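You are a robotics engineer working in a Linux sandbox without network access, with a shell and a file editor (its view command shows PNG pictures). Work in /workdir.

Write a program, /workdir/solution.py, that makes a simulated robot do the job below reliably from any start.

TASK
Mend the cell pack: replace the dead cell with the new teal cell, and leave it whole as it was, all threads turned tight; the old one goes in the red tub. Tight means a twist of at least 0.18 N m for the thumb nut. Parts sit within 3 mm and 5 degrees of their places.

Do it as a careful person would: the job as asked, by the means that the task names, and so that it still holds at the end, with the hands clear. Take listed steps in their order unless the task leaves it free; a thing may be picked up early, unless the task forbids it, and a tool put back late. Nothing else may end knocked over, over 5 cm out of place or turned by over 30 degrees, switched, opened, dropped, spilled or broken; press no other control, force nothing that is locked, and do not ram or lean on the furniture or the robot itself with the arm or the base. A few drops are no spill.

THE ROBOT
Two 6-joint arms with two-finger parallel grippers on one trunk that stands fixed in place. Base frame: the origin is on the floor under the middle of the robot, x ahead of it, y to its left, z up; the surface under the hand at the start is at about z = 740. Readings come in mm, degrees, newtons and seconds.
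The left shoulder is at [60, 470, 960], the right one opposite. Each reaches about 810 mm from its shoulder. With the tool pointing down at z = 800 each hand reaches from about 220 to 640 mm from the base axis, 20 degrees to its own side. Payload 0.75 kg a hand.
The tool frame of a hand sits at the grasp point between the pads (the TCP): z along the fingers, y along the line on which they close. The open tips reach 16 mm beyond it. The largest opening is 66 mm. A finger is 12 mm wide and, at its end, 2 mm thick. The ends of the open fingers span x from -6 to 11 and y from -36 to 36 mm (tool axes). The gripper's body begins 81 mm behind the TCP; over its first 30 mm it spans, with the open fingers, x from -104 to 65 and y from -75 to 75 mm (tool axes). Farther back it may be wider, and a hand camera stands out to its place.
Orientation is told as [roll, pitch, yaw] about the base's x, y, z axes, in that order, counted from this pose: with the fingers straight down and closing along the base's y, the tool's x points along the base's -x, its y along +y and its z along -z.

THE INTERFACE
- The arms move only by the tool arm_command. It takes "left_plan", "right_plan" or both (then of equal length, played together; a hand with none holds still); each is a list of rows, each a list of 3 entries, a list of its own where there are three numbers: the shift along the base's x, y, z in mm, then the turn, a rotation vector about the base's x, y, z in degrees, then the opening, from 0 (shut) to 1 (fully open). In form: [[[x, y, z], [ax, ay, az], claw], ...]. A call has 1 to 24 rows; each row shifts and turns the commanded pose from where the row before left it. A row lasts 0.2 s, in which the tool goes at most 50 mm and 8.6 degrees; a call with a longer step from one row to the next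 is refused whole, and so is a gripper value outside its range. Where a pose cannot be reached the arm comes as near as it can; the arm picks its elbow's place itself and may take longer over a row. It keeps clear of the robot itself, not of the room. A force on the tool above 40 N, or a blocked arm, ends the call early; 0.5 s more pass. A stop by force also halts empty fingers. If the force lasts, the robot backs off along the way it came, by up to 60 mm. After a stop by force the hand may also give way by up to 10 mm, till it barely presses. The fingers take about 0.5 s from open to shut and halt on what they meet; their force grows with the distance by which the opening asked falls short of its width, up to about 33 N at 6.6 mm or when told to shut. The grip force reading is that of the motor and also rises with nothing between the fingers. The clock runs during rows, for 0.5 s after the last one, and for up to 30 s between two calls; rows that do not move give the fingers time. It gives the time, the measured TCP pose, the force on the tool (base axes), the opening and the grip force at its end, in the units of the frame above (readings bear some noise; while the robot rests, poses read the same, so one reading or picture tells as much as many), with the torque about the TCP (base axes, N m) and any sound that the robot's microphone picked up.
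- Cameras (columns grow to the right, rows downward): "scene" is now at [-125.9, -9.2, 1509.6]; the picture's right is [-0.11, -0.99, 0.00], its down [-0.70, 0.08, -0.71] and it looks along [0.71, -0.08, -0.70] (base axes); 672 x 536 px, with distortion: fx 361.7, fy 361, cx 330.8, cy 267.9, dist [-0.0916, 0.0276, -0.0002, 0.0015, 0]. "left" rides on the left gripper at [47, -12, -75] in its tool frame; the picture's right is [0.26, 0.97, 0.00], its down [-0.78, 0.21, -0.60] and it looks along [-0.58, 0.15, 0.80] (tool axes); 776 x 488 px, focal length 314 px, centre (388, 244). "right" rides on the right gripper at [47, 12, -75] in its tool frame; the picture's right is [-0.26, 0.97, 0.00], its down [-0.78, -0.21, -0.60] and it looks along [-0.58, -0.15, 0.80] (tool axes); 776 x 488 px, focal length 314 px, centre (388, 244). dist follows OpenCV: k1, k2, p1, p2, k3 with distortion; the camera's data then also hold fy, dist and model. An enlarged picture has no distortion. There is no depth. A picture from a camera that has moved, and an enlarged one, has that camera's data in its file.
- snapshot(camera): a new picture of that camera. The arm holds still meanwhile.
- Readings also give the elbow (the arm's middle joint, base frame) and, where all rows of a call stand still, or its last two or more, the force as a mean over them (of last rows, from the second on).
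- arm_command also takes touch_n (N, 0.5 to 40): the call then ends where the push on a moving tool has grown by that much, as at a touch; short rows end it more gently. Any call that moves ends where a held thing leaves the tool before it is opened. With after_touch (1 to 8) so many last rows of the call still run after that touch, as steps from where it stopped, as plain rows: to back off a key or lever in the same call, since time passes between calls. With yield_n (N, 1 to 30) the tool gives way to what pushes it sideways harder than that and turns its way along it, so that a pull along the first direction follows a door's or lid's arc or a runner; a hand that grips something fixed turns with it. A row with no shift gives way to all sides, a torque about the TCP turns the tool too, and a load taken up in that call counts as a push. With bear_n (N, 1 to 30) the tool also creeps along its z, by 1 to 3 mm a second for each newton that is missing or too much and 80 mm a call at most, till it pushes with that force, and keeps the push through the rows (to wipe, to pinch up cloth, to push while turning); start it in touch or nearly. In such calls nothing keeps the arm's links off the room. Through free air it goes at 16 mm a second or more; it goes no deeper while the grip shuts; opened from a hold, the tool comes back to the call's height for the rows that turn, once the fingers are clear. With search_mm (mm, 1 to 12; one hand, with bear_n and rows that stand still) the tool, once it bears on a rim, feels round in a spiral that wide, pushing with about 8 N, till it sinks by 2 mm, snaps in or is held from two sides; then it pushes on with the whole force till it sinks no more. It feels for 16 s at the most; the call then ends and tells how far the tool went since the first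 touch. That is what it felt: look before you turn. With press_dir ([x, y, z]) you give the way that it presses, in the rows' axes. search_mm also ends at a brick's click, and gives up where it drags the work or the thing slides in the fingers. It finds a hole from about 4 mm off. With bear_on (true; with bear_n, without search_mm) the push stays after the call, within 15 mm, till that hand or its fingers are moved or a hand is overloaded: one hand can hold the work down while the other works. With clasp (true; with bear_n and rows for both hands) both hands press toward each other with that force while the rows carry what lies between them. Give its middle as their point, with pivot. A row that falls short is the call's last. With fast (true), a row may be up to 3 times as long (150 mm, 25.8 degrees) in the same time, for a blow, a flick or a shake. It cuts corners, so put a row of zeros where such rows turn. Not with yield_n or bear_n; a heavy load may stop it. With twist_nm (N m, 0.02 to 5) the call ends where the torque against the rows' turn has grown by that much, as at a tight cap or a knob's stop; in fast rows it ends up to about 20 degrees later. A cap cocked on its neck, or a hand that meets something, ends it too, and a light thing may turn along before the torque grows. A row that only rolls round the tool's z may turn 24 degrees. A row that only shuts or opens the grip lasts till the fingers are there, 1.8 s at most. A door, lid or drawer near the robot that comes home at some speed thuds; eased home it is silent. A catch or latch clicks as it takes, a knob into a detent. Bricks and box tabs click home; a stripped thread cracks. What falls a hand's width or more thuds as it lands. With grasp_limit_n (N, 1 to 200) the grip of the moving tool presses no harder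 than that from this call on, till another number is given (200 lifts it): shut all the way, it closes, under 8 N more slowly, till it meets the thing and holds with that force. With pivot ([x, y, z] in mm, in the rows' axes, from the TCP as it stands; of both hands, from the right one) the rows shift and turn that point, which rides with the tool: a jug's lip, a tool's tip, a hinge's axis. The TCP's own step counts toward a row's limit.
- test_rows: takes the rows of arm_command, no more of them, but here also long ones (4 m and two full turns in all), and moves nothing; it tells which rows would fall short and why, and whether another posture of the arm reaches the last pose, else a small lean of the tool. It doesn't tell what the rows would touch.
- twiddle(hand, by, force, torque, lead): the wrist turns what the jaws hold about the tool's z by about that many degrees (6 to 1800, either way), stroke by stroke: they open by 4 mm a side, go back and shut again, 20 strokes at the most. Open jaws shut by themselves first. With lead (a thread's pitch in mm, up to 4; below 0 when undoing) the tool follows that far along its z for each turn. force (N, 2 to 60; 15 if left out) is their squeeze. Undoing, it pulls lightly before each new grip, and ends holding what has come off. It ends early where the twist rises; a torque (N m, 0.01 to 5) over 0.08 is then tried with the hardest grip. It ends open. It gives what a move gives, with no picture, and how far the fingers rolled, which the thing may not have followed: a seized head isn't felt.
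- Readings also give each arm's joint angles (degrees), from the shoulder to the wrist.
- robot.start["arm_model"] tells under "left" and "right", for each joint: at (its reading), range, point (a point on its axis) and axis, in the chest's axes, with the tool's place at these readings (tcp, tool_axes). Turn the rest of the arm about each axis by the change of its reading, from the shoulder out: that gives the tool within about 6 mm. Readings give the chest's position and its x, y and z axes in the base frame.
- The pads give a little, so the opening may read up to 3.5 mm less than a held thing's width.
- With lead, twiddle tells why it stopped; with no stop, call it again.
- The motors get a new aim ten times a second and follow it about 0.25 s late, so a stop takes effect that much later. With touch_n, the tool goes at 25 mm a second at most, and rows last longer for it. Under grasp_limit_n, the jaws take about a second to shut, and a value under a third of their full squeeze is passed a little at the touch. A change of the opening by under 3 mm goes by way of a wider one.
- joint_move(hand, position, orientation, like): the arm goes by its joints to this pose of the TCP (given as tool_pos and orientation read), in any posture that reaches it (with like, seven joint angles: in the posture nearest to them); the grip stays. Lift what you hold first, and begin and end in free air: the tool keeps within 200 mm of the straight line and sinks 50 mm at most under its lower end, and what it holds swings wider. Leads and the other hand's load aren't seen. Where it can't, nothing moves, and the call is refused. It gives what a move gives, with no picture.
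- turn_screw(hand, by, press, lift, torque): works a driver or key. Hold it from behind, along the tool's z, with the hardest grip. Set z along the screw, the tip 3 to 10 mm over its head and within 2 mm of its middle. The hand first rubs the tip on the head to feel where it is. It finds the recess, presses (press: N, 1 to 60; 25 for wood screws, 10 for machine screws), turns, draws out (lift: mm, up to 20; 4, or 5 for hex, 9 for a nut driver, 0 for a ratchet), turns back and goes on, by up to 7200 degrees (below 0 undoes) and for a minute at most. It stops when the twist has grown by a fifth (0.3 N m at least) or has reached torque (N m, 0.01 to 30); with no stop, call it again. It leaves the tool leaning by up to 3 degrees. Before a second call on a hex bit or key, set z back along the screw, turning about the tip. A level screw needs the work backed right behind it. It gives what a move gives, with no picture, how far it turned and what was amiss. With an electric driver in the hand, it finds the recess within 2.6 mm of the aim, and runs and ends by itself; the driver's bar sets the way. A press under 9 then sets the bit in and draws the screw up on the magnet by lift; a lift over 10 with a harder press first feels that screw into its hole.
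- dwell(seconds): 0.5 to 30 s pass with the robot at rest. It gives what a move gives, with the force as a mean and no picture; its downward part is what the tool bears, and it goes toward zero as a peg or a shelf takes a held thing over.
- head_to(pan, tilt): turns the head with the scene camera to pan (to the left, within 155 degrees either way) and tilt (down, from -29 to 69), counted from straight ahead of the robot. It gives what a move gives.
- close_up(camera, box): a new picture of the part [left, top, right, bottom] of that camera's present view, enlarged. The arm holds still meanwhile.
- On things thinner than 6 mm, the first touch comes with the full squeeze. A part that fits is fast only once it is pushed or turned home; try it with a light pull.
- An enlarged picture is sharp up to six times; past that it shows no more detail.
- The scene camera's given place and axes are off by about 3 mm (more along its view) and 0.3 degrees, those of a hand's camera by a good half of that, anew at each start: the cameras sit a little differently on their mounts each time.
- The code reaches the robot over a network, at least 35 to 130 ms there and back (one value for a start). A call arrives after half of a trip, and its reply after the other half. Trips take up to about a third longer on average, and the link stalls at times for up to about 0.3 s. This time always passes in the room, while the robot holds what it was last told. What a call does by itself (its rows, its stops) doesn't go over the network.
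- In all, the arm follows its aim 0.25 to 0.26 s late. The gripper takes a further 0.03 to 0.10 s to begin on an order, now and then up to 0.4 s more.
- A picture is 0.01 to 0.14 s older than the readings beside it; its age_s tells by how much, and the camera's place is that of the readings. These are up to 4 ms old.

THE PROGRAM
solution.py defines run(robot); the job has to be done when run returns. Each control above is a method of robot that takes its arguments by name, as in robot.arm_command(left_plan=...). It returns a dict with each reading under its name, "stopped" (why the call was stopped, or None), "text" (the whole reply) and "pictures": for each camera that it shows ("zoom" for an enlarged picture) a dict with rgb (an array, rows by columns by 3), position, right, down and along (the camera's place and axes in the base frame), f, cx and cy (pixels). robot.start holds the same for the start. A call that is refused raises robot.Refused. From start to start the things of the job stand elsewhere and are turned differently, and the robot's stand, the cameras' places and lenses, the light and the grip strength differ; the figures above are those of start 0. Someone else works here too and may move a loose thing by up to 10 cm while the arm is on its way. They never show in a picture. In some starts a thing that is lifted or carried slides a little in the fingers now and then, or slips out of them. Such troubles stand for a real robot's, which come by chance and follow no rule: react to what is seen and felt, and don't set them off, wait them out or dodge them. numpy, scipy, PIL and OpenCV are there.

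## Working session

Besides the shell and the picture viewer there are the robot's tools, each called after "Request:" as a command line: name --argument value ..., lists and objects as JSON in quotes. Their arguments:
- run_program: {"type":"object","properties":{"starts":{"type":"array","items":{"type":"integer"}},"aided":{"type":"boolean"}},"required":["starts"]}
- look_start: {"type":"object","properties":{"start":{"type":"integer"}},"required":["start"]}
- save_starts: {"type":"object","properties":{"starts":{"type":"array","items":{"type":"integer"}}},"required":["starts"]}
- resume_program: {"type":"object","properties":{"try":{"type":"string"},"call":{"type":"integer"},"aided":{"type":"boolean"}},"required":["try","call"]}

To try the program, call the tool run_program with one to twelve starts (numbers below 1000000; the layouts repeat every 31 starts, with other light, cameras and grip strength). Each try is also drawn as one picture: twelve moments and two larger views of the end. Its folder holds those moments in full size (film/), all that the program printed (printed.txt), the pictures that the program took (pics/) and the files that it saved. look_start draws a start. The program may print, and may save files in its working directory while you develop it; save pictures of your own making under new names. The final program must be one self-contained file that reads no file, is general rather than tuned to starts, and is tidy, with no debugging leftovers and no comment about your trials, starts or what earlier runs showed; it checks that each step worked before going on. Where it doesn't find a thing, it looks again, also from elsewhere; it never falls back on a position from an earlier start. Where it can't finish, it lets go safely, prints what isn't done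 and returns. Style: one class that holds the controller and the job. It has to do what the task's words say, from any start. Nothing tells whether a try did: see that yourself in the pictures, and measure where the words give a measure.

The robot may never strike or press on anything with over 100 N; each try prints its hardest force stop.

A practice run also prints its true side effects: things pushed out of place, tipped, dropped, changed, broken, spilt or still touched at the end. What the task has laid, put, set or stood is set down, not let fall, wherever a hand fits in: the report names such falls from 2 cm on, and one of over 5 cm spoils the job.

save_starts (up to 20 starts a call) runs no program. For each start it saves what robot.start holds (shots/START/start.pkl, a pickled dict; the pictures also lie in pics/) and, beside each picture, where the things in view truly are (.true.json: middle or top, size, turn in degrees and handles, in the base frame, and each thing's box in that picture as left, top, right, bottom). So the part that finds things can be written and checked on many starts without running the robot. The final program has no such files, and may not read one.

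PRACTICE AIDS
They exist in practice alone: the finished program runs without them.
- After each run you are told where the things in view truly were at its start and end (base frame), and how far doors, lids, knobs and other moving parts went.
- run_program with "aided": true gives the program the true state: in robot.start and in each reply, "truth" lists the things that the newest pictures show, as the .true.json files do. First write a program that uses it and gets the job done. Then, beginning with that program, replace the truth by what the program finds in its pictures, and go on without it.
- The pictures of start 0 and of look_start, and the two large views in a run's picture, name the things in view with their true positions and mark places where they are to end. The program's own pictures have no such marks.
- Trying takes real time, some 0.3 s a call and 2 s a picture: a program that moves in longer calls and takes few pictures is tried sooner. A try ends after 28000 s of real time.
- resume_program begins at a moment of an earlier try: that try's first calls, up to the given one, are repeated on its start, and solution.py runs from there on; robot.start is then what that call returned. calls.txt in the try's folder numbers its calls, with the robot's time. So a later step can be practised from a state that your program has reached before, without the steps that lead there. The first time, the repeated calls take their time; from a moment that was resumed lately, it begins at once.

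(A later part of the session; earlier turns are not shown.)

Request:
run_program --starts '[1,24,17]' --aided true

```text
start 1: the program ran to its end; ended at 606 s after 318 calls; force stops 0; side effects: pack nut is still touched; picture: runs/028_start1/film.png
truly, at the start (base frame, mm): cell pack base middle [591.0, 226.0, 794.0], turned -75.0 degrees; teal cell middle [574.0, 289.0, 785.0], turned -75.0 degrees; teal cell middle [580.0, 264.0, 785.0], turned -75.0 degrees; teal cell middle [587.0, 239.0, 785.0], turned -75.0 degrees; teal cell middle [515.0, -68.0, 772.0], turned -140.0 degrees; teal cell middle [601.0, 188.0, 785.0], turned -75.0 degrees; teal cell middle [608.0, 163.0, 785.0], turned -75.0 degrees; cell spacer middle [591.0, 226.0, 805.0], turned -75.0 degrees; charge board middle [590.0, 226.0, 823.0], turned -75.0 degrees; pack cover middle [591.0, 226.0, 832.0], turned -75.0 degrees; thumb nut middle [565.0, 319.0, 844.0], turned -75.0 degrees; thumb nut middle [616.0, 134.0, 844.0], turned -75.0 degrees; dead cell middle [594.0, 214.0, 785.0], turned -75.0 degrees; red tub top [432.0, -28.0, 744.0], turned -90.0 degrees; reject tub middle [432.0, -28.0, 757.0], turned -90.0 degrees; cell holder middle [587.0, -28.0, 750.0], turned -90.0 degrees
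truly, at the end (base frame, mm): cell pack base middle [492.0, 292.0, 794.0], turned -76.0 degrees; teal cell middle [476.0, 355.0, 785.0], turned -76.0 degrees; teal cell middle [482.0, 330.0, 785.0], turned -76.0 degrees; teal cell middle [488.0, 305.0, 785.0], turned -76.0 degrees; teal cell middle [564.0, 452.0, 749.0], turned -8.0 degrees; teal cell middle [501.0, 255.0, 785.0], turned -76.0 degrees; teal cell middle [507.0, 229.0, 785.0], turned -76.0 degrees; cell spacer middle [492.0, 292.0, 805.0], turned -76.0 degrees; charge board middle [491.0, 292.0, 823.0], turned -76.0 degrees; pack cover middle [492.0, 292.0, 832.0], turned -76.0 degrees; thumb nut middle [349.0, 116.0, 884.0], turned -162.0 degrees; thumb nut middle [515.0, 199.0, 844.0], turned -112.0 degrees; dead cell middle [495.0, 280.0, 785.0], turned -76.0 degrees; red tub top [432.0, -28.0, 744.0], turned -90.0 degrees; reject tub middle [432.0, -28.0, 757.0], turned -90.0 degrees; cell holder middle [587.0, -28.0, 750.0], turned -90.0 degrees
EXC Mishap('the left hand cannot reach its goal')

start 24: the program ran to its end; ended at 595 s after 329 calls; force stops 0; side effects: pack nut is still touched; picture: runs/028_start24/film.png
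truly, at the start (base frame, mm): cell pack base middle [557.0, 221.0, 794.0], turned -52.0 degrees; teal cell middle [517.0, 272.0, 785.0], turned -52.0 degrees; teal cell middle [533.0, 251.0, 785.0], turned -52.0 degrees; teal cell middle [549.0, 231.0, 785.0], turned -52.0 degrees; teal cell middle [516.0, -143.0, 772.0], turned -173.0 degrees; teal cell middle [581.0, 190.0, 785.0], turned -52.0 degrees; teal cell middle [597.0, 169.0, 785.0], turned -52.0 degrees; cell spacer middle [557.0, 221.0, 805.0], turned -52.0 degrees; charge board middle [557.0, 220.0, 823.0], turned -52.0 degrees; pack cover middle [557.0, 221.0, 832.0], turned -52.0 degrees; thumb nut middle [498.0, 296.0, 844.0], turned -52.0 degrees; thumb nut middle [616.0, 145.0, 844.0], turned -52.0 degrees; dead cell middle [565.0, 210.0, 785.0], turned -52.0 degrees; red tub top [432.0, -78.0, 744.0], turned -90.0 degrees; reject tub middle [432.0, -78.0, 757.0], turned -90.0 degrees; cell holder middle [587.0, -78.0, 750.0], turned -90.0 degrees
truly, at the end (base frame, mm): cell pack base middle [456.0, 277.0, 794.0], turned -52.0 degrees; teal cell middle [416.0, 328.0, 785.0], turned -52.0 degrees; teal cell middle [432.0, 308.0, 785.0], turned -52.0 degrees; teal cell middle [448.0, 287.0, 785.0], turned -52.0 degrees; teal cell middle [560.0, 486.0, 749.0], turned -20.0 degrees; teal cell middle [480.0, 247.0, 785.0], turned -52.0 degrees; teal cell middle [496.0, 226.0, 785.0], turned -52.0 degrees; cell spacer middle [456.0, 277.0, 805.0], turned -52.0 degrees; charge board middle [456.0, 277.0, 823.0], turned -52.0 degrees; pack cover middle [456.0, 277.0, 832.0], turned -52.0 degrees; thumb nut middle [354.0, 100.0, 884.0], turned -154.0 degrees; thumb nut middle [516.0, 202.0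, 844.0], turned -78.0 degrees; dead cell middle [464.0, 267.0, 785.0], turned -52.0 degrees; red tub top [432.0, -78.0, 744.0], turned -90.0 degrees; reject tub middle [432.0, -78.0, 757.0], turned -90.0 degrees; cell holder middle [587.0, -78.0, 750.0], turned -90.0 degrees
EXC Mishap('the left hand cannot reach its goal')

start 17: the program ran to its end; ended at 363 s after 211 calls; force stops 0; side effects: pack cell is still touched; picture: runs/028_start17/film.png
truly, at the start (base frame, mm): cell pack base middle [455.0, 97.0, 794.0], turned -117.0 degrees; teal cell middle [485.0, 154.0, 785.0], turned -117.0 degrees; teal cell middle [473.0, 131.0, 785.0], turned -117.0 degrees; teal cell middle [461.0, 108.0, 785.0], turned -117.0 degrees; teal cell middle [622.0, 148.0, 772.0], turned -23.0 degrees; teal cell middle [437.0, 62.0, 785.0], turned -117.0 degrees; teal cell middle [425.0, 39.0, 785.0], turned -117.0 degrees; cell spacer middle [455.0, 97.0, 805.0], turned -117.0 degrees; charge board middle [455.0, 97.0, 823.0], turned -117.0 degrees; pack cover middle [455.0, 97.0, 832.0], turned -117.0 degrees; thumb nut middle [499.0, 182.0, 844.0], turned -117.0 degrees; thumb nut middle [411.0, 11.0, 844.0], turned -117.0 degrees; dead cell middle [449.0, 85.0, 785.0], turned -117.0 degrees; red tub top [382.0, -128.0, 744.0], turned -90.0 degrees; reject tub middle [382.0, -128.0, 757.0], turned -90.0 degrees; cell holder middle [537.0, -128.0, 750.0], turned -90.0 degrees
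truly, at the end (base frame, mm): cell pack base middle [434.0, 133.0, 794.0], turned -117.0 degrees; teal cell middle [464.0, 191.0, 785.0], turned -117.0 degrees; teal cell middle [452.0, 168.0, 785.0], turned -117.0 degrees; teal cell middle [440.0, 144.0, 785.0], turned -117.0 degrees; teal cell middle [417.0, 98.0, 785.0], turned -117.0 degrees; teal cell middle [405.0, 75.0, 785.0], turned -117.0 degrees; cell spacer middle [434.0, 133.0, 805.0], turned -117.0 degrees; charge board middle [434.0, 133.0, 823.0], turned -117.0 degrees; pack cover middle [434.0, 133.0, 832.0], turned -117.0 degrees; thumb nut middle [478.0, 218.0, 844.0], turned -154.0 degrees; thumb nut middle [391.0, 47.0, 844.0], turned -155.0 degrees; dead cell middle [429.0, 121.0, 785.0], turned -117.0 degrees; red tub top [382.0, -128.0, 744.0], turned -90.0 degrees; reject tub middle [382.0, -128.0, 757.0], turned -90.0 degrees; processor cooler middle [477.0, -595.0, 757.0], turned -90.0 degrees
EXC Mishap('the new cell is not where it was')
```

```bash
cd /workdir; ./tw 28; for s in 1 24 17; do echo == $s; grep -E "^(TIGHT|LOOSE|SHOOT)|Error|Mishap" runs/028_start$s/log.txt; grep PROBE runs/028_start$s/log.txt | awk '{printf "%s/%s ", $3,$5} END{print ""}'; done
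```

```text
1 -0 | 3:137/-0.27(-0) 1:157/-0.35(-0) 3:149/-0.3(-1) 1:145/-0.4(0)
17 | 3:141/-0.3(0) 1:160/-0.22(0) 3:140/-0.26(0) 1:156/-0.32(-0)
24 0 | 3:146/-0.18(0) 1:141/-0.3(-0) 3:143/-0.34(0) 1:161/-0.26(0)
== 1
TIGHTENED first nut -32.0
TIGHTENED second nut -32.0
LOOSE 209 teal cell [564.0, 452.0, 749.0] -8.0 90
SHOOT 210
LOOSE 278 thumb nut [349.0, 117.0, 747.0] -177.0 0
LOOSE 293 thumb nut [351.0, 114.0, 747.0] -168.0 0
LOOSE 309 thumb nut [350.0, 115.0, 747.0] -161.0 0
    raise Mishap("the %s hand cannot reach its goal" % hand)
<run_path>.Mishap: the left hand cannot reach its goal
0.16/-33.0 0.31/-33.0 0.37/-34.0 0.26/-34.0 0.35/-34.0 0.23/-35.0 0.34/-35.0 0.31/-36.0 0.26/-36.0 0.23/-32.0 0.4/-33.0 0.37/-33.0 0.37/-34.0 0.34/-34.0 0.25/-35.0 0.24/-35.0 0.26/-36.0 0.27/-36.0 
== 24
TIGHTENED first nut -20.0
TIGHTENED second nut -21.0
LOOSE 219 teal cell [560.0, 486.0, 749.0] -20.0 90
SHOOT 220
LOOSE 289 thumb nut [352.0, 101.0, 747.0] -170.0 0
LOOSE 305 thumb nut [352.0, 100.0, 747.0] -161.0 0
LOOSE 320 thumb nut [352.0, 101.0, 747.0] -154.0 0
    raise Mishap("the %s hand cannot reach its goal" % hand)
<run_path>.Mishap: the left hand cannot reach its goal
0.21/-20.0 0.24/-21.0 0.19/-21.0 0.24/-21.0 0.14/-21.0 0.28/-22.0 0.25/-23.0 0.3/-24.0 0.36/-25.0 0.21/-22.0 0.17/-22.0 0.17/-22.0 0.19/-22.0 0.2/-23.0 0.29/-23.0 0.27/-24.0 0.26/-25.0 0.38/-26.0 
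== 17
TIGHTENED first nut -34.0
TIGHTENED second nut -34.0
LOOSE 206 teal cell [101.0, 37.0, 172.0] 42.0 0
    raise Mishap("the %s is not where it was" % name, name)
<run_path>.Mishap: the new cell is not where it was
0.24/-34.0 0.42/-34.0 0.39/-35.0 0.28/-35.0 0.34/-36.0 0.35/-36.0 0.36/-36.0 0.22/-37.0 0.29/-37.0 0.32/-34.0 0.35/-35.0 0.35/-36.0 0.34/-36.0 0.32/-36.0 0.3/-37.0 0.34/-37.0 0.31/-38.0 0.27/-38.0 
```

```bash
cd /workdir && ls && wc -l src/*.py && cat build.sh && cat exp.py
```

```text
005_start12.pk
006_start5.pk
__pycache__
ba.py
br
build.sh
e1.py
e2.py
e3.py
e4.py
ed.py
ev
exp.py
exp0.py
exp1.py
fit6.pkl
kin0.py
lg
lib0.py
lib1.py
mask5.npy
mock.py
mont.py
off.py
pics
plot.py
runs
shots
solution.py
src
src_025
start0
summ.py
summ2.py
t1.py
t10.py
t11.py
t12.py
t13.py
t14.py
t15.py
t2.py
t20.py
t21.py
t22.py
t23.py
t3.py
t4.py
t5.py
t6.py
t7.py
t8.py
t9.py
tw
vis0.py
  120 src/a_geom.py
  135 src/b_models.py
  248 src/c_vision.py
  246 src/d_state.py
  134 src/d_then_find.py
  188 src/e_move.py
  118 src/f_plan.py
  160 src/g_handle.py
  222 src/h_job.py
   95 src/x_dev.py
 1666 total
#!/bin/bash
cd /workdir; cat src/[a-w]_*.py src/x_dev.py exp.py > solution.py; python3 -m py_compile solution.py
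RESUME=None
def near(m,name,p):
    c=[t for t in m.robot.truth if t['name']==name]; return min(c,key=lambda t:norm(np.array(t['centre'])-p))
def loose(m,name):
    m.robot.snapshot(camera='scene'); c=[t for t in m.robot.truth if t['name']==name]; t=min(c,key=lambda t:t['centre'][2]); print('LOOSE',m.robot.n,name,t['centre'],t['yaw'],t.get('tilt')); return t
def shoot(m,t):
    h=m.main; p=np.array(t['centre']); m.zoom(p,200); print('SHOOT',m.robot.n)
    for turn in (0,90,-90):
        try: m.look_at(h,p,turn)
        except Mishap as e: print(e)
def experiment(m):
    job(m,0,4); h=m.main; a=m.arms[h]
    for name in NUTS:
        m.reach_for_nut(name); y0=near(m,'thumb nut',m.where(name)[:3,3])['yaw']
        m.stroke(h,name,0,1); m.grip(h,44); m.rise(h); m.tighten(name)
        rel=lambda: wrap(near(m,'thumb nut',m.where(name)[:3,3])['yaw']-near(m,'pack cover',np.zeros(3))['yaw'])
        print('TIGHTENED',name,rel())
        m.reach_for_nut(name); m.grip(h,0)
        for i in range(9):
            m.command(h,[a.aim-np.eye(6)[5]*1.5]*4); Mz=m.reading[h+'_moment'][2]; m.robot.snapshot(camera=h); print('PROBE',i,Mz,'%.1f'%a.angles[5],rel())
        m.grip(h,44); m.rise(h)
    m.mark('drop')
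    for name,tn,turns in (('new cell','teal cell',(0,0,30)),('first nut','thumb nut',(0,0,0,50)),('second nut','thumb nut',(0,0,-50))):
        if name in NUTS: m.take_off(name)
        for turn in turns:
            m.pick(h,name,m.best_grip(h,name,grips(name))[1]); place=m.best_spot(h,name,inv(m.where(name))@m.where(h))[1]
            g=m.bringing(h,raised(place,50)); yaw=heading(g[:3,3]-a.shoulder); g=tool_at(g[:3,3]+(0,0,15*(turn!=0)),yaw,abs(turn))
            m.travel(h,g); m.move(h,g); m.hand_over(name,None,[5]*6); m.grip(h,60); m.rise(h); m.park(h); t=loose(m,tn)
            if t.get('tilt',0)>10: shoot(m,t); break
            m.note(name,None,pose((*t['centre'][:2],TABLE)),[3,3,.1,.1,.1,.1])
```

```bash
cd /workdir && cat src/a_geom.py src/b_models.py src/c_vision.py
```

```text
"""Mend the cell pack: swap its dead cell for the new one and screw it shut again.

The arms' readings are degrees off, so all fine work goes by sight: the outlines of simple
solid models are fitted to the pictures, and one Kalman filter holds the errors of both arms
and all cameras together with the poses of the parts.
Lengths are in mm and angles in degrees; a pose is a 4 x 4 matrix.
"""
import itertools
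from types import SimpleNamespace

import cv2
import numpy as np
from numpy.linalg import inv, norm
from scipy.spatial import cKDTree
from scipy.spatial.transform import Rotation

TABLE = 740.0
HANDS = ("left", "right")
JOINTS = [0, 1, 3, 4, 5, 6]                              # the readings that belong to real joints
SLACK = np.array([0.18, 0.15, 0.48, 0.12, 0.2, 0.2])     # by so much a joint trails its command
SCATTER = np.array([0.1, 0.15, 0.2, 0.12, 0.15, 0.15])   # and by so much it stops at random
REBASED = [4, 4, 4, 0.7, 0.7, 1.5]                       # how roughly the aim is known after a stop
DRIFT = np.array([0.3, 0.3, 0.3, 0.1, 0.1, 0.1])         # what the calibration leaves unexplained
FIT_FLOOR = [0.1, 0.1, 0.1, 0.05, 0.05, 0.05]            # no fit is trusted further than this
NUDGED = [7, 7, 0, 0, 0, 4]                              # so far a thing may be pushed on the table
SLIPPED = [5, 5, 3, 6, 6, 4]                             # and so far it may slide in the fingers
SPAN = 66.0                                              # the jaws' largest opening
TIP = 16.0                                               # the fingertips, beyond the TCP
PAD = 2.6                                                # the fingers' middle, along the tool's x
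WRIST = 200.0                                            # the wrist, behind the TCP
STRETCH = 592.0                                          # the wrist stays so near to the shoulder
HANDY = 535.0                                            # fine work is done within this reach
CEILING = TABLE + 135                                    # hands and loads travel above this
MAP = np.mgrid[100:900:4, -900:900:4, TABLE:TABLE + 1].reshape(3, -1).T
MAP_SHAPE, MAP_STEP = (200, 450), 4


class Mishap(Exception):
    """A step has gone wrong and may be tried again, once the thing that is lost (if any) has been found."""

    def __init__(self, what, lost=None):
        super().__init__(what)
        self.lost = lost


# ---------------------------------------------------------------- poses

def pose(shift=(0, 0, 0), turn=(0, 0, 0)):
    """The pose with this shift and this rotation vector."""
    result = np.eye(4)
    result[:3, :3] = cv2.Rodrigues(np.radians(np.asarray(turn, float)))[0]
    result[:3, 3] = shift
    return result


def nudge(six):
    return pose(six[:3], six[3:])


def yawed(angle, shift=(0, 0, 0)):
    return pose(shift, (0, 0, angle))


def gap(to, start):
    """The shift and the rotation vector that lead from one pose to another, in outer axes."""
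    turn = Rotation.from_matrix(to[:3, :3] @ start[:3, :3].T).as_rotvec(degrees=True)
    return np.concatenate([to[:3, 3] - start[:3, 3], turn])


def own_gap(to, start):
    """The same in the axes of the starting pose."""
    return gap(inv(start) @ to, np.eye(4))


def apply(frame, points):
    return np.asarray(points, float) @ frame[:3, :3].T + frame[:3, 3]


def raised(frame, height):
    return pose((0, 0, height)) @ frame


def heading(vector):
    return np.degrees(np.arctan2(vector[1], vector[0]))


def tilt(frame):
    return np.degrees(np.arccos(np.clip(frame[2, 2], -1, 1)))


def wrap(angle):
    return (angle + 180) % 360 - 180


def tool_at(point, yaw, lean=0):
    """The tool pointing down at a point, its fingers leaning toward the heading `yaw`."""
    return yawed(yaw, point) @ pose(turn=(0, 180 - lean, 0))


def aloft(tool, load):
    """The tool raised till its fingertips and its load (points in its frame) clear all things."""
    return raised(tool, max(CEILING - apply(tool, np.r_[[(0, 0, TIP)], load])[:, 2].min(), 0))


def excess(value, free, unit):
    """A cost that grows as a value goes beyond what is free."""
    return (np.maximum(value - free, 0) / unit) ** 2


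def cheapest(options, extra):
    """Of (cost, option) pairs, the least sum of cost and extra(option), with its option."""
    best, choice = np.inf, None
    for cost, option in sorted(options, key=lambda pair: pair[0]):
        if cost > 0.8 * best:
            break
        cost += extra(option)
        if cost < best:
            best, choice = cost, option
    return best, choice


# ---------------------------------------------------------------- the parts' shapes
# A solid is a row: round or not, lowest corner, highest corner, colour. A part's origin is the
# middle of its underside; the pack's x runs along the cells and its label lies toward -y.

COLOUR = dict(table=(165, 155, 135), plate=(88, 90, 102), tray=(58, 58, 64), label=(185, 160, 40),
              black=(42, 42, 44), steel=(135, 135, 135), teal=(30, 125, 120), brown=(85, 50, 30),
              white=(175, 170, 162), brass=(140, 105, 35), blue=(40, 52, 95), orange=(190, 95, 35),
              slot=(115, 60, 30), nut=(50, 50, 54), hole=(15, 15, 15), red=(140, 50, 48),
              wall=(95, 32, 28), stud=(95, 95, 100), vague=(0, 0, 0))
POSTS = (-96.0, 96.0)
SOCKETS = (-65.0, -39.0, -13.0, 13.0, 39.0, 65.0)
STUD_TOP, SPACER_TOP = 108.0, 62.0
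THREAD = 6.4     # a nut comes free when it has risen so far
TIGHT = 0.24     # the twist, in N m, with which it is done up
STROKE = 0.91    # and it rises so far in one stroke of the wrist


def block(colour, half_x, half_y, low, high, x=0.0, y=0.0):
    return (0, x - half_x, y - half_y, low, x + half_x, y + half_y, high) + COLOUR[colour]


def drum(colour, radius, low, high, x=0.0):
    return (1, x - radius, -radius, low, x + radius, radius, high) + COLOUR[colour]


def base_shape():
    solids = [block("vague", 117, 41, 0, 5), block("plate", 115.8, 40, 5, 8.4),
              block("plate", 115.1, 39.3, 5, 9.1), block("tray", 84.8, 15.5, 9.1, 13.1),
              block("label", 42, 7.65, 9.1, 9.2, y=-28.85)]
    for x in POSTS:
        solids += [drum("vague", 7, 9.1, 52, x), drum("white", 8, 52, 78, x), drum("vague", 4, 78, 78.05, x),
                   block("white", 6, 4.5, 52.5, 62, 0.86 * x),
                   drum("stud", 2.95, 78, 105, x), drum("vague", 3, 105, STUD_TOP, x)]
    for x in SOCKETS:
        solids += [drum("black", 12.3, 13.1, 25.1, x), drum("white", 13.6, 52.5, 62, x),
                   drum("vague", 10, 62, 62.05, x)]
    return np.array(solids)


def cell_shape(colour, x=0.0):
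    return np.array([drum(colour, 9, 0, 62.9, x), drum(colour, 8.1, 0, 64.1, x),
                     drum("white", 6.45, 64.1, 64.2, x), drum("vague", 5.2, 64.2, 65, x)])


def row_shape(sockets):
    return np.concatenate([cell_shape("teal", x) for x in sockets])


def board_shape():
    return np.array([drum("brass", 7.9, 0, 10, x) for x in POSTS]
                    + [drum("vague", 3.8, 10, 10.05, x) for x in POSTS]
                    + [block("blue", 87, 14, 2.9, 4.3), block("vague", 90, 7, 1, 2.9)]
                    + [block("steel", 6.3, 7, 4.3, 9.8, x, -8) for x in (22, 52)])


def cover_shape():
    return np.array([drum("orange", 10.8, 0, 9, x) for x in POSTS]
                    + [block("orange", 87.3, 17, 0.9, 7.75), block("orange", 86.5, 16.2, 0.1, 8.55)]
                    + [block("slot", 1.5, 10, 8.55, 8.6, 9 * i) for i in range(-7, 8)])


def nut_shape():
    return np.array([drum("nut", 6, 0, 4), drum("nut", 12.7, 4, 14.4), drum("hole", 3.15, 14.4, 14.45)])


def tub_shape():
    solids = [block("red", 61, 51, 0, 4)]
    for side, (colour, low, high) in itertools.product((-1, 1), (("wall", 0, 33.8), ("red", 33.8, 33.9))):
        solids += [block(colour, 62, 2, low, high, y=50 * side), block(colour, 2, 52, low, high, 60 * side)]
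    return np.array(solids)


def cloud(solids, step=4):
    """Points that fill the solids."""
    points = []
    for solid in np.asarray(solids):
        low, high = solid[1:4], solid[4:7]
        sides = [np.linspace(a, b, int((b - a) / step) + 2) for a, b in zip(low, high)]
        grid = np.stack(np.meshgrid(*sides), -1).reshape(-1, 3)
        inside = norm(grid[:, :2] - (low + high)[:2] / 2, axis=1) < (high - low)[0] / 2 + 1
        points.append(grid[inside] if solid[0] else grid)
    return np.concatenate(points)


def kind(solids, patches, rests=(), girth=0.0, pinch=0.0, step=180):
    """A kind of thing: the patches that give it away (colour, middle, length, width), the other ways in
    which it can come to rest, and its width in the jaws, which close at a height and at every step round it."""
    points = cloud(solids)
    rests = [pose(turn=turn) for turn in ((0, 0, 0),) + rests]
    return SimpleNamespace(solids=solids, points=points, patches=patches, girth=girth, pinch=pinch, step=step,
                           rests=[raised(rest, -apply(rest, points)[:, 2].min()) for rest in rests])


def grips(name, leans=(0,), step=None):
    """The tool's poses, in a thing's frame, that grip it with the fingers leaning by these angles."""
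    pinch = KINDS[name].pinch
    slope = -1 / 8 if "cell" in name else 1 / 30
    return [tool_at((0, 0, pinch + slope * abs(lean)), yaw, lean) @ pose((-1.5 * ("cell" in name), 0, -10))
            for lean in leans for yaw in range(0, 360, step or KINDS[name].step)]


def cell_kind(colour, look):
    return kind(cell_shape(colour), [(look, (0, 0, 32), 72, 19)], (LYING,), 16.5, 58, 15)


OVERTURNED, LYING = (180, 0, 0), (0, 90, 0)
NUTS = ("first nut", "second nut")
KINDS = {
    "pack": kind(base_shape(), [((178, 105, 53), (0, 0, 95), 195, 40), ((148, 130, 52), (0, -29, 9), 84, 15)],
                 (), 33, 91),
    "tub": kind(tub_shape(), [((125, 50, 45), (0, 0, 18), 140, 125)]),
    "new cell": cell_kind("teal", (42, 100, 92)),
    "dead cell": cell_kind("brown", (85, 58, 40)),
    "board": kind(board_shape(), [((42, 52, 85), (0, 0, 4), 174, 28)], (OVERTURNED,), 27.3, 7.3),
    "cover": kind(cover_shape(), [((178, 105, 53), (0, 0, 5), 210, 40)], (OVERTURNED,), 33, 7.5),
    **dict.fromkeys(NUTS, kind(nut_shape(), [((46, 46, 48), (0, 0, 8), 35, 26)], (OVERTURNED, LYING), 24, 9, 30))}

# A finger, with y counted from its gripping edge: its straight outlines, and two hulls round it.
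FINGER_LINES = np.array([[(7.97, 2.95, 14), (13.25, 14.4, -12)], [(-2.81, 0.1, 14), (-18.69, 4.57, -30)],
                         [(6.5, -0.04, 16), (-1, -0.08, 16)]])
FINGER_HULLS = [np.array([(7.6, 0, 16), (7.6, 2.1, 16), (-2.1, 0, 16), (19, 5.5, -38.5), (18.6, 26, -38.5),
                          (-33, 8.5, -70), (-33, 24, -70), (20, 7, -70), (20, 24, -70)]),
                np.array([(x, y, z) for y in (6, 24.5)
                          for x, z in ((19, -38.5), (26.5, -45), (29, -51), (27, -57), (21, -62))])]

FINGER = np.concatenate([np.linspace(a, b, 8) for hull in FINGER_HULLS for a, b in zip(hull, np.roll(hull, 3, 0))])
PALM = cloud([block("black", 67, 75, -111, -81, -37), block("black", 16, 30, -100, -68, 52),
              block("black", 35, 40, -WRIST, -111)], 16)


def on_fingers(points, opening):
    """Points of a finger, in the tool's frame, for either finger."""
    return [(points + (0, opening / 2, 0)) * (1, side, 1) for side in (-1, 1)]


# ---------------------------------------------------------------- outlines in pictures

def pixels(view, points):
    """Where points, given in the camera's frame, lie in its picture."""
    return view.centre + view.f * points[..., :2] / np.maximum(points[..., 2:], 1)


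def sight_lines(view, spots):
    return np.c_[(spots - view.centre) / view.f, np.ones(len(spots))]


def sample(image, spots):
    grid = spots.reshape(len(spots), -1, 2).astype(np.float32)
    values = cv2.remap(image, grid, None, cv2.INTER_LINEAR, borderMode=cv2.BORDER_REPLICATE)
    return values.reshape(spots.shape[:-1] + image.shape[2:])


def in_sight(view, points):
    """Which points lie within the picture and not behind the fingers."""
    spots = pixels(view, points)
    seen = (points[:, 2] > 20) & (spots > 3).all(1) & (spots < np.array(view.hidden.shape[::-1]) - 4).all(1)
    seen[seen] = view.hidden[spots[seen, 1].astype(int), spots[seen, 0].astype(int)] == 0
    return seen


def cast(bodies, rays):
    """How far along each ray from the camera the first of the bodies lies, and its colour."""
    depth = np.full(len(rays), np.inf)
    colour = np.tile(np.array(COLOUR["table"], float), (len(rays), 1))
    for frame, solids in bodies:
        eye, ways = inv(frame)[:3, 3], rays @ frame[:3, :3]
        ways = np.where(np.abs(ways) < 1e-9, 1e-9, ways)
        low, high = solids[:, 1:4] - eye, solids[:, 4:7] - eye
        a, b = low.min(0) / ways, high.max(0) / ways
        close = np.flatnonzero(np.minimum(a, b).max(1) <= np.maximum(a, b).min(1))
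        ways, near, far = ways[close], -np.inf, np.inf
        for axis in range(3):
            a, b = low[:, axis] / ways[:, axis, None], high[:, axis] / ways[:, axis, None]
            near, far = np.maximum(near, np.minimum(a, b)), np.minimum(far, np.maximum(a, b))
        middle, radius = (low + high)[:, :2] / 2, (high - low)[:, 0] / 2
        flat = (ways[:, :2] ** 2).sum(1, keepdims=True)
        along = ways[:, :2] @ middle.T / flat
        square = along ** 2 - ((middle ** 2).sum(1) - radius ** 2) / flat
        half, is_round = np.sqrt(np.maximum(square, 0)), solids[:, 0] > 0
        near = np.where(is_round, np.where(square > 0, np.maximum(near, along - half), np.inf), near)
        far = np.where(is_round, np.minimum(far, along + half), far)
        hits = np.where((near <= far) & (near > 0), near, np.inf)
        first = hits.min(1) < depth[close]
        depth[close[first]] = hits.min(1)[first]
        colour[close[first]] = solids[hits.argmin(1)[first], 7:]
    return depth, colour


def solid_edges(solid, eye, step):
    """Points along a solid's edges and contours, as fractions of its size, with their directions."""
    size = solid[4:7] - solid[1:4]
    levels = (0, 1) if size[2] > 0.3 else (1,)

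    def spaced(length):
        count = int(length / step + 0.5)
        return (np.arange(count) + 0.5) / max(count, 1)

    def line(axis, corner):
        direction = np.eye(3)[axis]
        along = spaced(size[axis])[:, None]
        return np.array(corner) + along * direction, 0 * along + direction

    if not solid[0]:
        return ([line(0, (0, side, z)) for side in (0, 1) for z in levels]
                + [line(1, (side, 0, z)) for side in (0, 1) for z in levels]
                + [line(2, (x, y, 0)) for x in (0, 1) for y in (0, 1)])
    angle = spaced(max(np.pi * size[0], 8 * step)) * 2 * np.pi
    cos, sin = np.cos(angle), np.sin(angle)
    edges = [(np.stack([0.5 + cos / 2, 0.5 + sin / 2, 0 * cos + z], 1), np.stack([-sin, cos, 0 * cos], 1))
             for z in levels]
    toward = eye[:2] - (solid[1:3] + solid[4:6]) / 2
    if norm(toward) > size[0] / 2:
        for side in (-1, 1):
            angle = np.arctan2(toward[1], toward[0]) + side * np.arccos(size[0] / 2 / norm(toward))
            edges.append(line(2, (0.5 + np.cos(angle) / 2, 0.5 + np.sin(angle) / 2, 0)))
    return edges


def across(view, frame, points, directions):
    """Unit normals, in the picture, of edges through these points."""
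    run = pixels(view, apply(frame, points + 0.1 * directions)) - pixels(view, apply(frame, points))
    return run[:, ::-1] * (-1, 1) / (norm(run, axis=1, keepdims=True) + 1e-12)


def colour_key(before, after):
    """Weights under which the step from one colour to the other reads 1; hue counts most."""
    change = np.log(after + 40.0) - np.log(before + 40.0)
    key = change - 0.75 * change.mean(1, keepdims=True)
    return key / np.maximum((key * change).sum(1, keepdims=True), 0.01)


def outline(view, frame, own, others, spacing):
    """The colour edges that should show of a part that lies at `frame` before the camera.

    `own` lists its bodies, as (pose in the part, solids); `others` those that may hide or back it.
    """
    points, directions = [], []
    for place, solids in own:
        eye = inv(frame @ place)[:3, 3]
        for solid in solids:
            low, high = solid[1:4], solid[4:7]
            step = spacing * max(norm((low + high) / 2 - eye), 40) / view.f
            shares, runs = map(np.concatenate, zip(*solid_edges(solid, eye, step)))
            points.append(apply(place, low + shares * (high - low)))
            directions.append(runs @ place[:3, :3].T)
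    points, directions = np.concatenate(points), np.concatenate(directions)
    bodies = [(frame @ place, solids) for place, solids in own] + others
    ahead = apply(frame, points)
    seen = in_sight(view, ahead)
    seen[seen] = (1 - cast(bodies, ahead[seen])[0]) * norm(ahead[seen], axis=1) < 0.4
    points, spots = points[seen], pixels(view, ahead[seen])
    normals = across(view, frame, points, directions[seen])
    a, b, c, d = (cast(bodies, sight_lines(view, spots + side * normals))[1] for side in (-2.5, -0.5, 0.5, 2.5))
    plain = (a == b).all(1) & (c == d).all(1) & (b != c).any(1) & b.any(1) & c.any(1)
    return SimpleNamespace(points=points[plain], normals=normals[plain], keys=colour_key(b[plain], c[plain]))


def find_edges(view, frame, marks, reach):
    """For each mark of an outline, the matching edge within so many pixels, and whether there is one."""
    spots, normals = pixels(view, apply(frame, marks.points)), marks.normals
    steps = np.arange(-reach - 1.5, reach + 1.6, 0.5)
    probe = spots[:, None] + steps[:, None] * normals[:, None]
    beside = (normals[:, ::-1] * (-1, 1))[:, None]
    colours = sum(sample(view.smooth, probe + side * beside) for side in (-1.5, 0, 1.5)) / 3
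    profile = (np.log(colours + 40) * marks.keys[:, None]).sum(2)
    slope, steps = profile[:, 4:] - profile[:, :-4], steps[2:-2]
    inner = slope[:, 1:-1]
    peaks = (inner >= slope[:, :-2]) & (inner > slope[:, 2:]) & (inner > 0.12)
    merit = peaks * np.minimum(inner, 0.5) * np.exp(-(steps[1:-1] / reach) ** 2)
    rows, best = np.arange(len(spots)), merit.argmax(1) + 1
    # The logarithm shifts an edge toward its dark side, so the plain colours place it.
    profile = (colours * (marks.keys / (colours[rows, best + 2] + 40))[:, None]).sum(2)
    slope = profile[:, 4:] - profile[:, :-4]
    for _ in range(2):
        here = slope[rows, best]
        best = np.clip(best + (slope[rows, best + 1] > here) - (slope[rows, best - 1] > here), 1, len(steps) - 2)
    a, b, c = slope[rows, best - 1], slope[rows, best], slope[rows, best + 1]
    offset = steps[best] + 0.5 * np.clip(0.5 * (a - c) / np.minimum(a - 2 * b + c, -1e-6), -0.5, 0.5)
    return spots + offset[:, None] * normals, merit.max(1) > 0


def pixel_rates(view, frame, points, normals):
    """How fast each point crosses its edge in the picture as the part shifts and turns."""
    ahead = apply(frame, points)
    depth = ahead[:, 2:]
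    rate = view.f * np.c_[normals / depth, -(normals * ahead[:, :2]).sum(1, keepdims=True) / depth ** 2]
    rate = rate @ frame[:3, :3]
    return np.c_[rate, np.radians(np.cross(points, rate))]


def rough_fit(view, frame, marks, doubt, blur, random):
    """Search at random, from blurred to sharp, for the pose whose outline fits best."""
    root = np.linalg.cholesky(doubt)
    tries, scale, count = np.zeros((1, 6)), 1.0, 2500
    logs = np.log(view.smooth + 40)
    while True:
        image = cv2.GaussianBlur(logs, (0, 0), blur)
        tries = np.r_[tries, random.choice(tries, count) + scale * random.normal(size=(count, 6)) @ root.T]
        turns = Rotation.from_rotvec(tries[:, 3:], degrees=True).as_matrix()
        spots = pixels(view, apply(frame, marks.points @ turns.transpose(0, 2, 1) + tries[:, None, :3]))
        step = sample(image, spots + blur * marks.normals) - sample(image, spots - blur * marks.normals)
        merit = np.clip((step * marks.keys).sum(2), -0.1, 0.4).mean(1)
        tries = tries[np.argsort(-merit)[:10]]
        if blur < 1.8:
            return frame @ nudge(tries[0])
        blur, scale, count = blur * 0.6, scale * 0.4, 700


def fine_fit(view, frame, trace, expected, doubt):
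    """Draw an outline onto the edges near it. `trace` gives the outline for a pose."""
    prior = inv(doubt)
    for reach in (6, 4, 2.5):
        marks = trace(frame, 5)
        if len(marks.points) < 12:
            return None
        edges, found = find_edges(view, frame, marks, reach)
        points, normals, edges = marks.points[found], marks.normals[found], edges[found]
        for _ in range(5):
            miss = ((pixels(view, apply(frame, points)) - edges) * normals).sum(1)
            rates = pixel_rates(view, frame, points, normals)
            weights = 0.25 / (1 + (miss / (reach / 3)) ** 2) ** 2
            knowledge = rates.T @ (rates * weights[:, None])
            pull = rates.T @ (weights * miss) + prior @ own_gap(frame, expected)
            frame = frame @ nudge(-np.linalg.solve(knowledge + prior, pull))
    matched = int((np.abs(miss) < 1.2).sum())
    return SimpleNamespace(frame=frame, knowledge=knowledge, share=matched / len(found),
                           merit=matched ** 2 / len(found), doubt=doubt)


def fit(view, expected, doubts, trace):
    """The best fit of an outline near the expected pose, or None if too little of it shows.

    As long as the fit is poor, the search widens from one of these covariances to the next.
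    """
    marks = trace(expected, 8)
    if len(marks.points) < 8:
        return None
    rates = pixel_rates(view, expected, marks.points, marks.normals)
    random = np.random.default_rng(0)
    some = random.permutation(len(marks.points))[:200]
    marks = SimpleNamespace(points=marks.points[some], normals=marks.normals[some], keys=marks.keys[some])
    best = fine_fit(view, expected, trace, expected, doubts[0])
    for doubt in doubts:
        unsure = np.sqrt(np.mean(((rates @ doubt) * rates).sum(1)))
        for _ in range(4 if unsure > 5 else 1):
            if best and best.share > 0.93:
                return best
            start = rough_fit(view, expected, marks, doubt, np.clip(unsure / 3, 2, 8), random)
            other = fine_fit(view, start, trace, expected, doubt)
            if other and (not best or other.merit > best.merit * (1 if doubt is doubts[0] else 1.15)):
                best = other
    return best



# ---------------------------------------------------------------- colours in pictures

def morph(mask, operation, radius):
    disc = cv2.getStructuringElement(cv2.MORPH_ELLIPSE, (2 * radius + 1, 2 * radius + 1))
    return cv2.morphologyEx(mask.astype(np.float32), operation, disc)


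def larger(mask, area):
    """The pieces of a mask that have more pixels than this."""
    _, labels, stats, _ = cv2.connectedComponentsWithStats(mask.astype(np.uint8), connectivity=4)
    return (stats[labels, cv2.CC_STAT_AREA] > area) & (labels > 0)


def coloured(view, colour):
    """Where the picture has this colour, once its brightest parts are taken for white."""
    balanced = view.smooth * 190 / np.percentile(view.smooth, 98, axis=(0, 1))
    tones = np.log((balanced + 10) / (np.array(colour) + 10))
    shade = tones.mean(2)
    unlike = np.hypot(norm(tones - shade[..., None], axis=2), 0.3 * shade)
    return (unlike < 0.12 + 0.4 * np.std(np.log(np.array(colour) + 10))) & (view.hidden == 0)


def blobs(mask):
    """The pixels of each piece of a mask."""
    mask = morph(morph(mask, cv2.MORPH_CLOSE, 2), cv2.MORPH_OPEN, 1)
    count, labels = cv2.connectedComponents(larger(mask, 40).astype(np.uint8))
    return [np.argwhere(labels == label)[:, ::-1] for label in range(1, count)]
```

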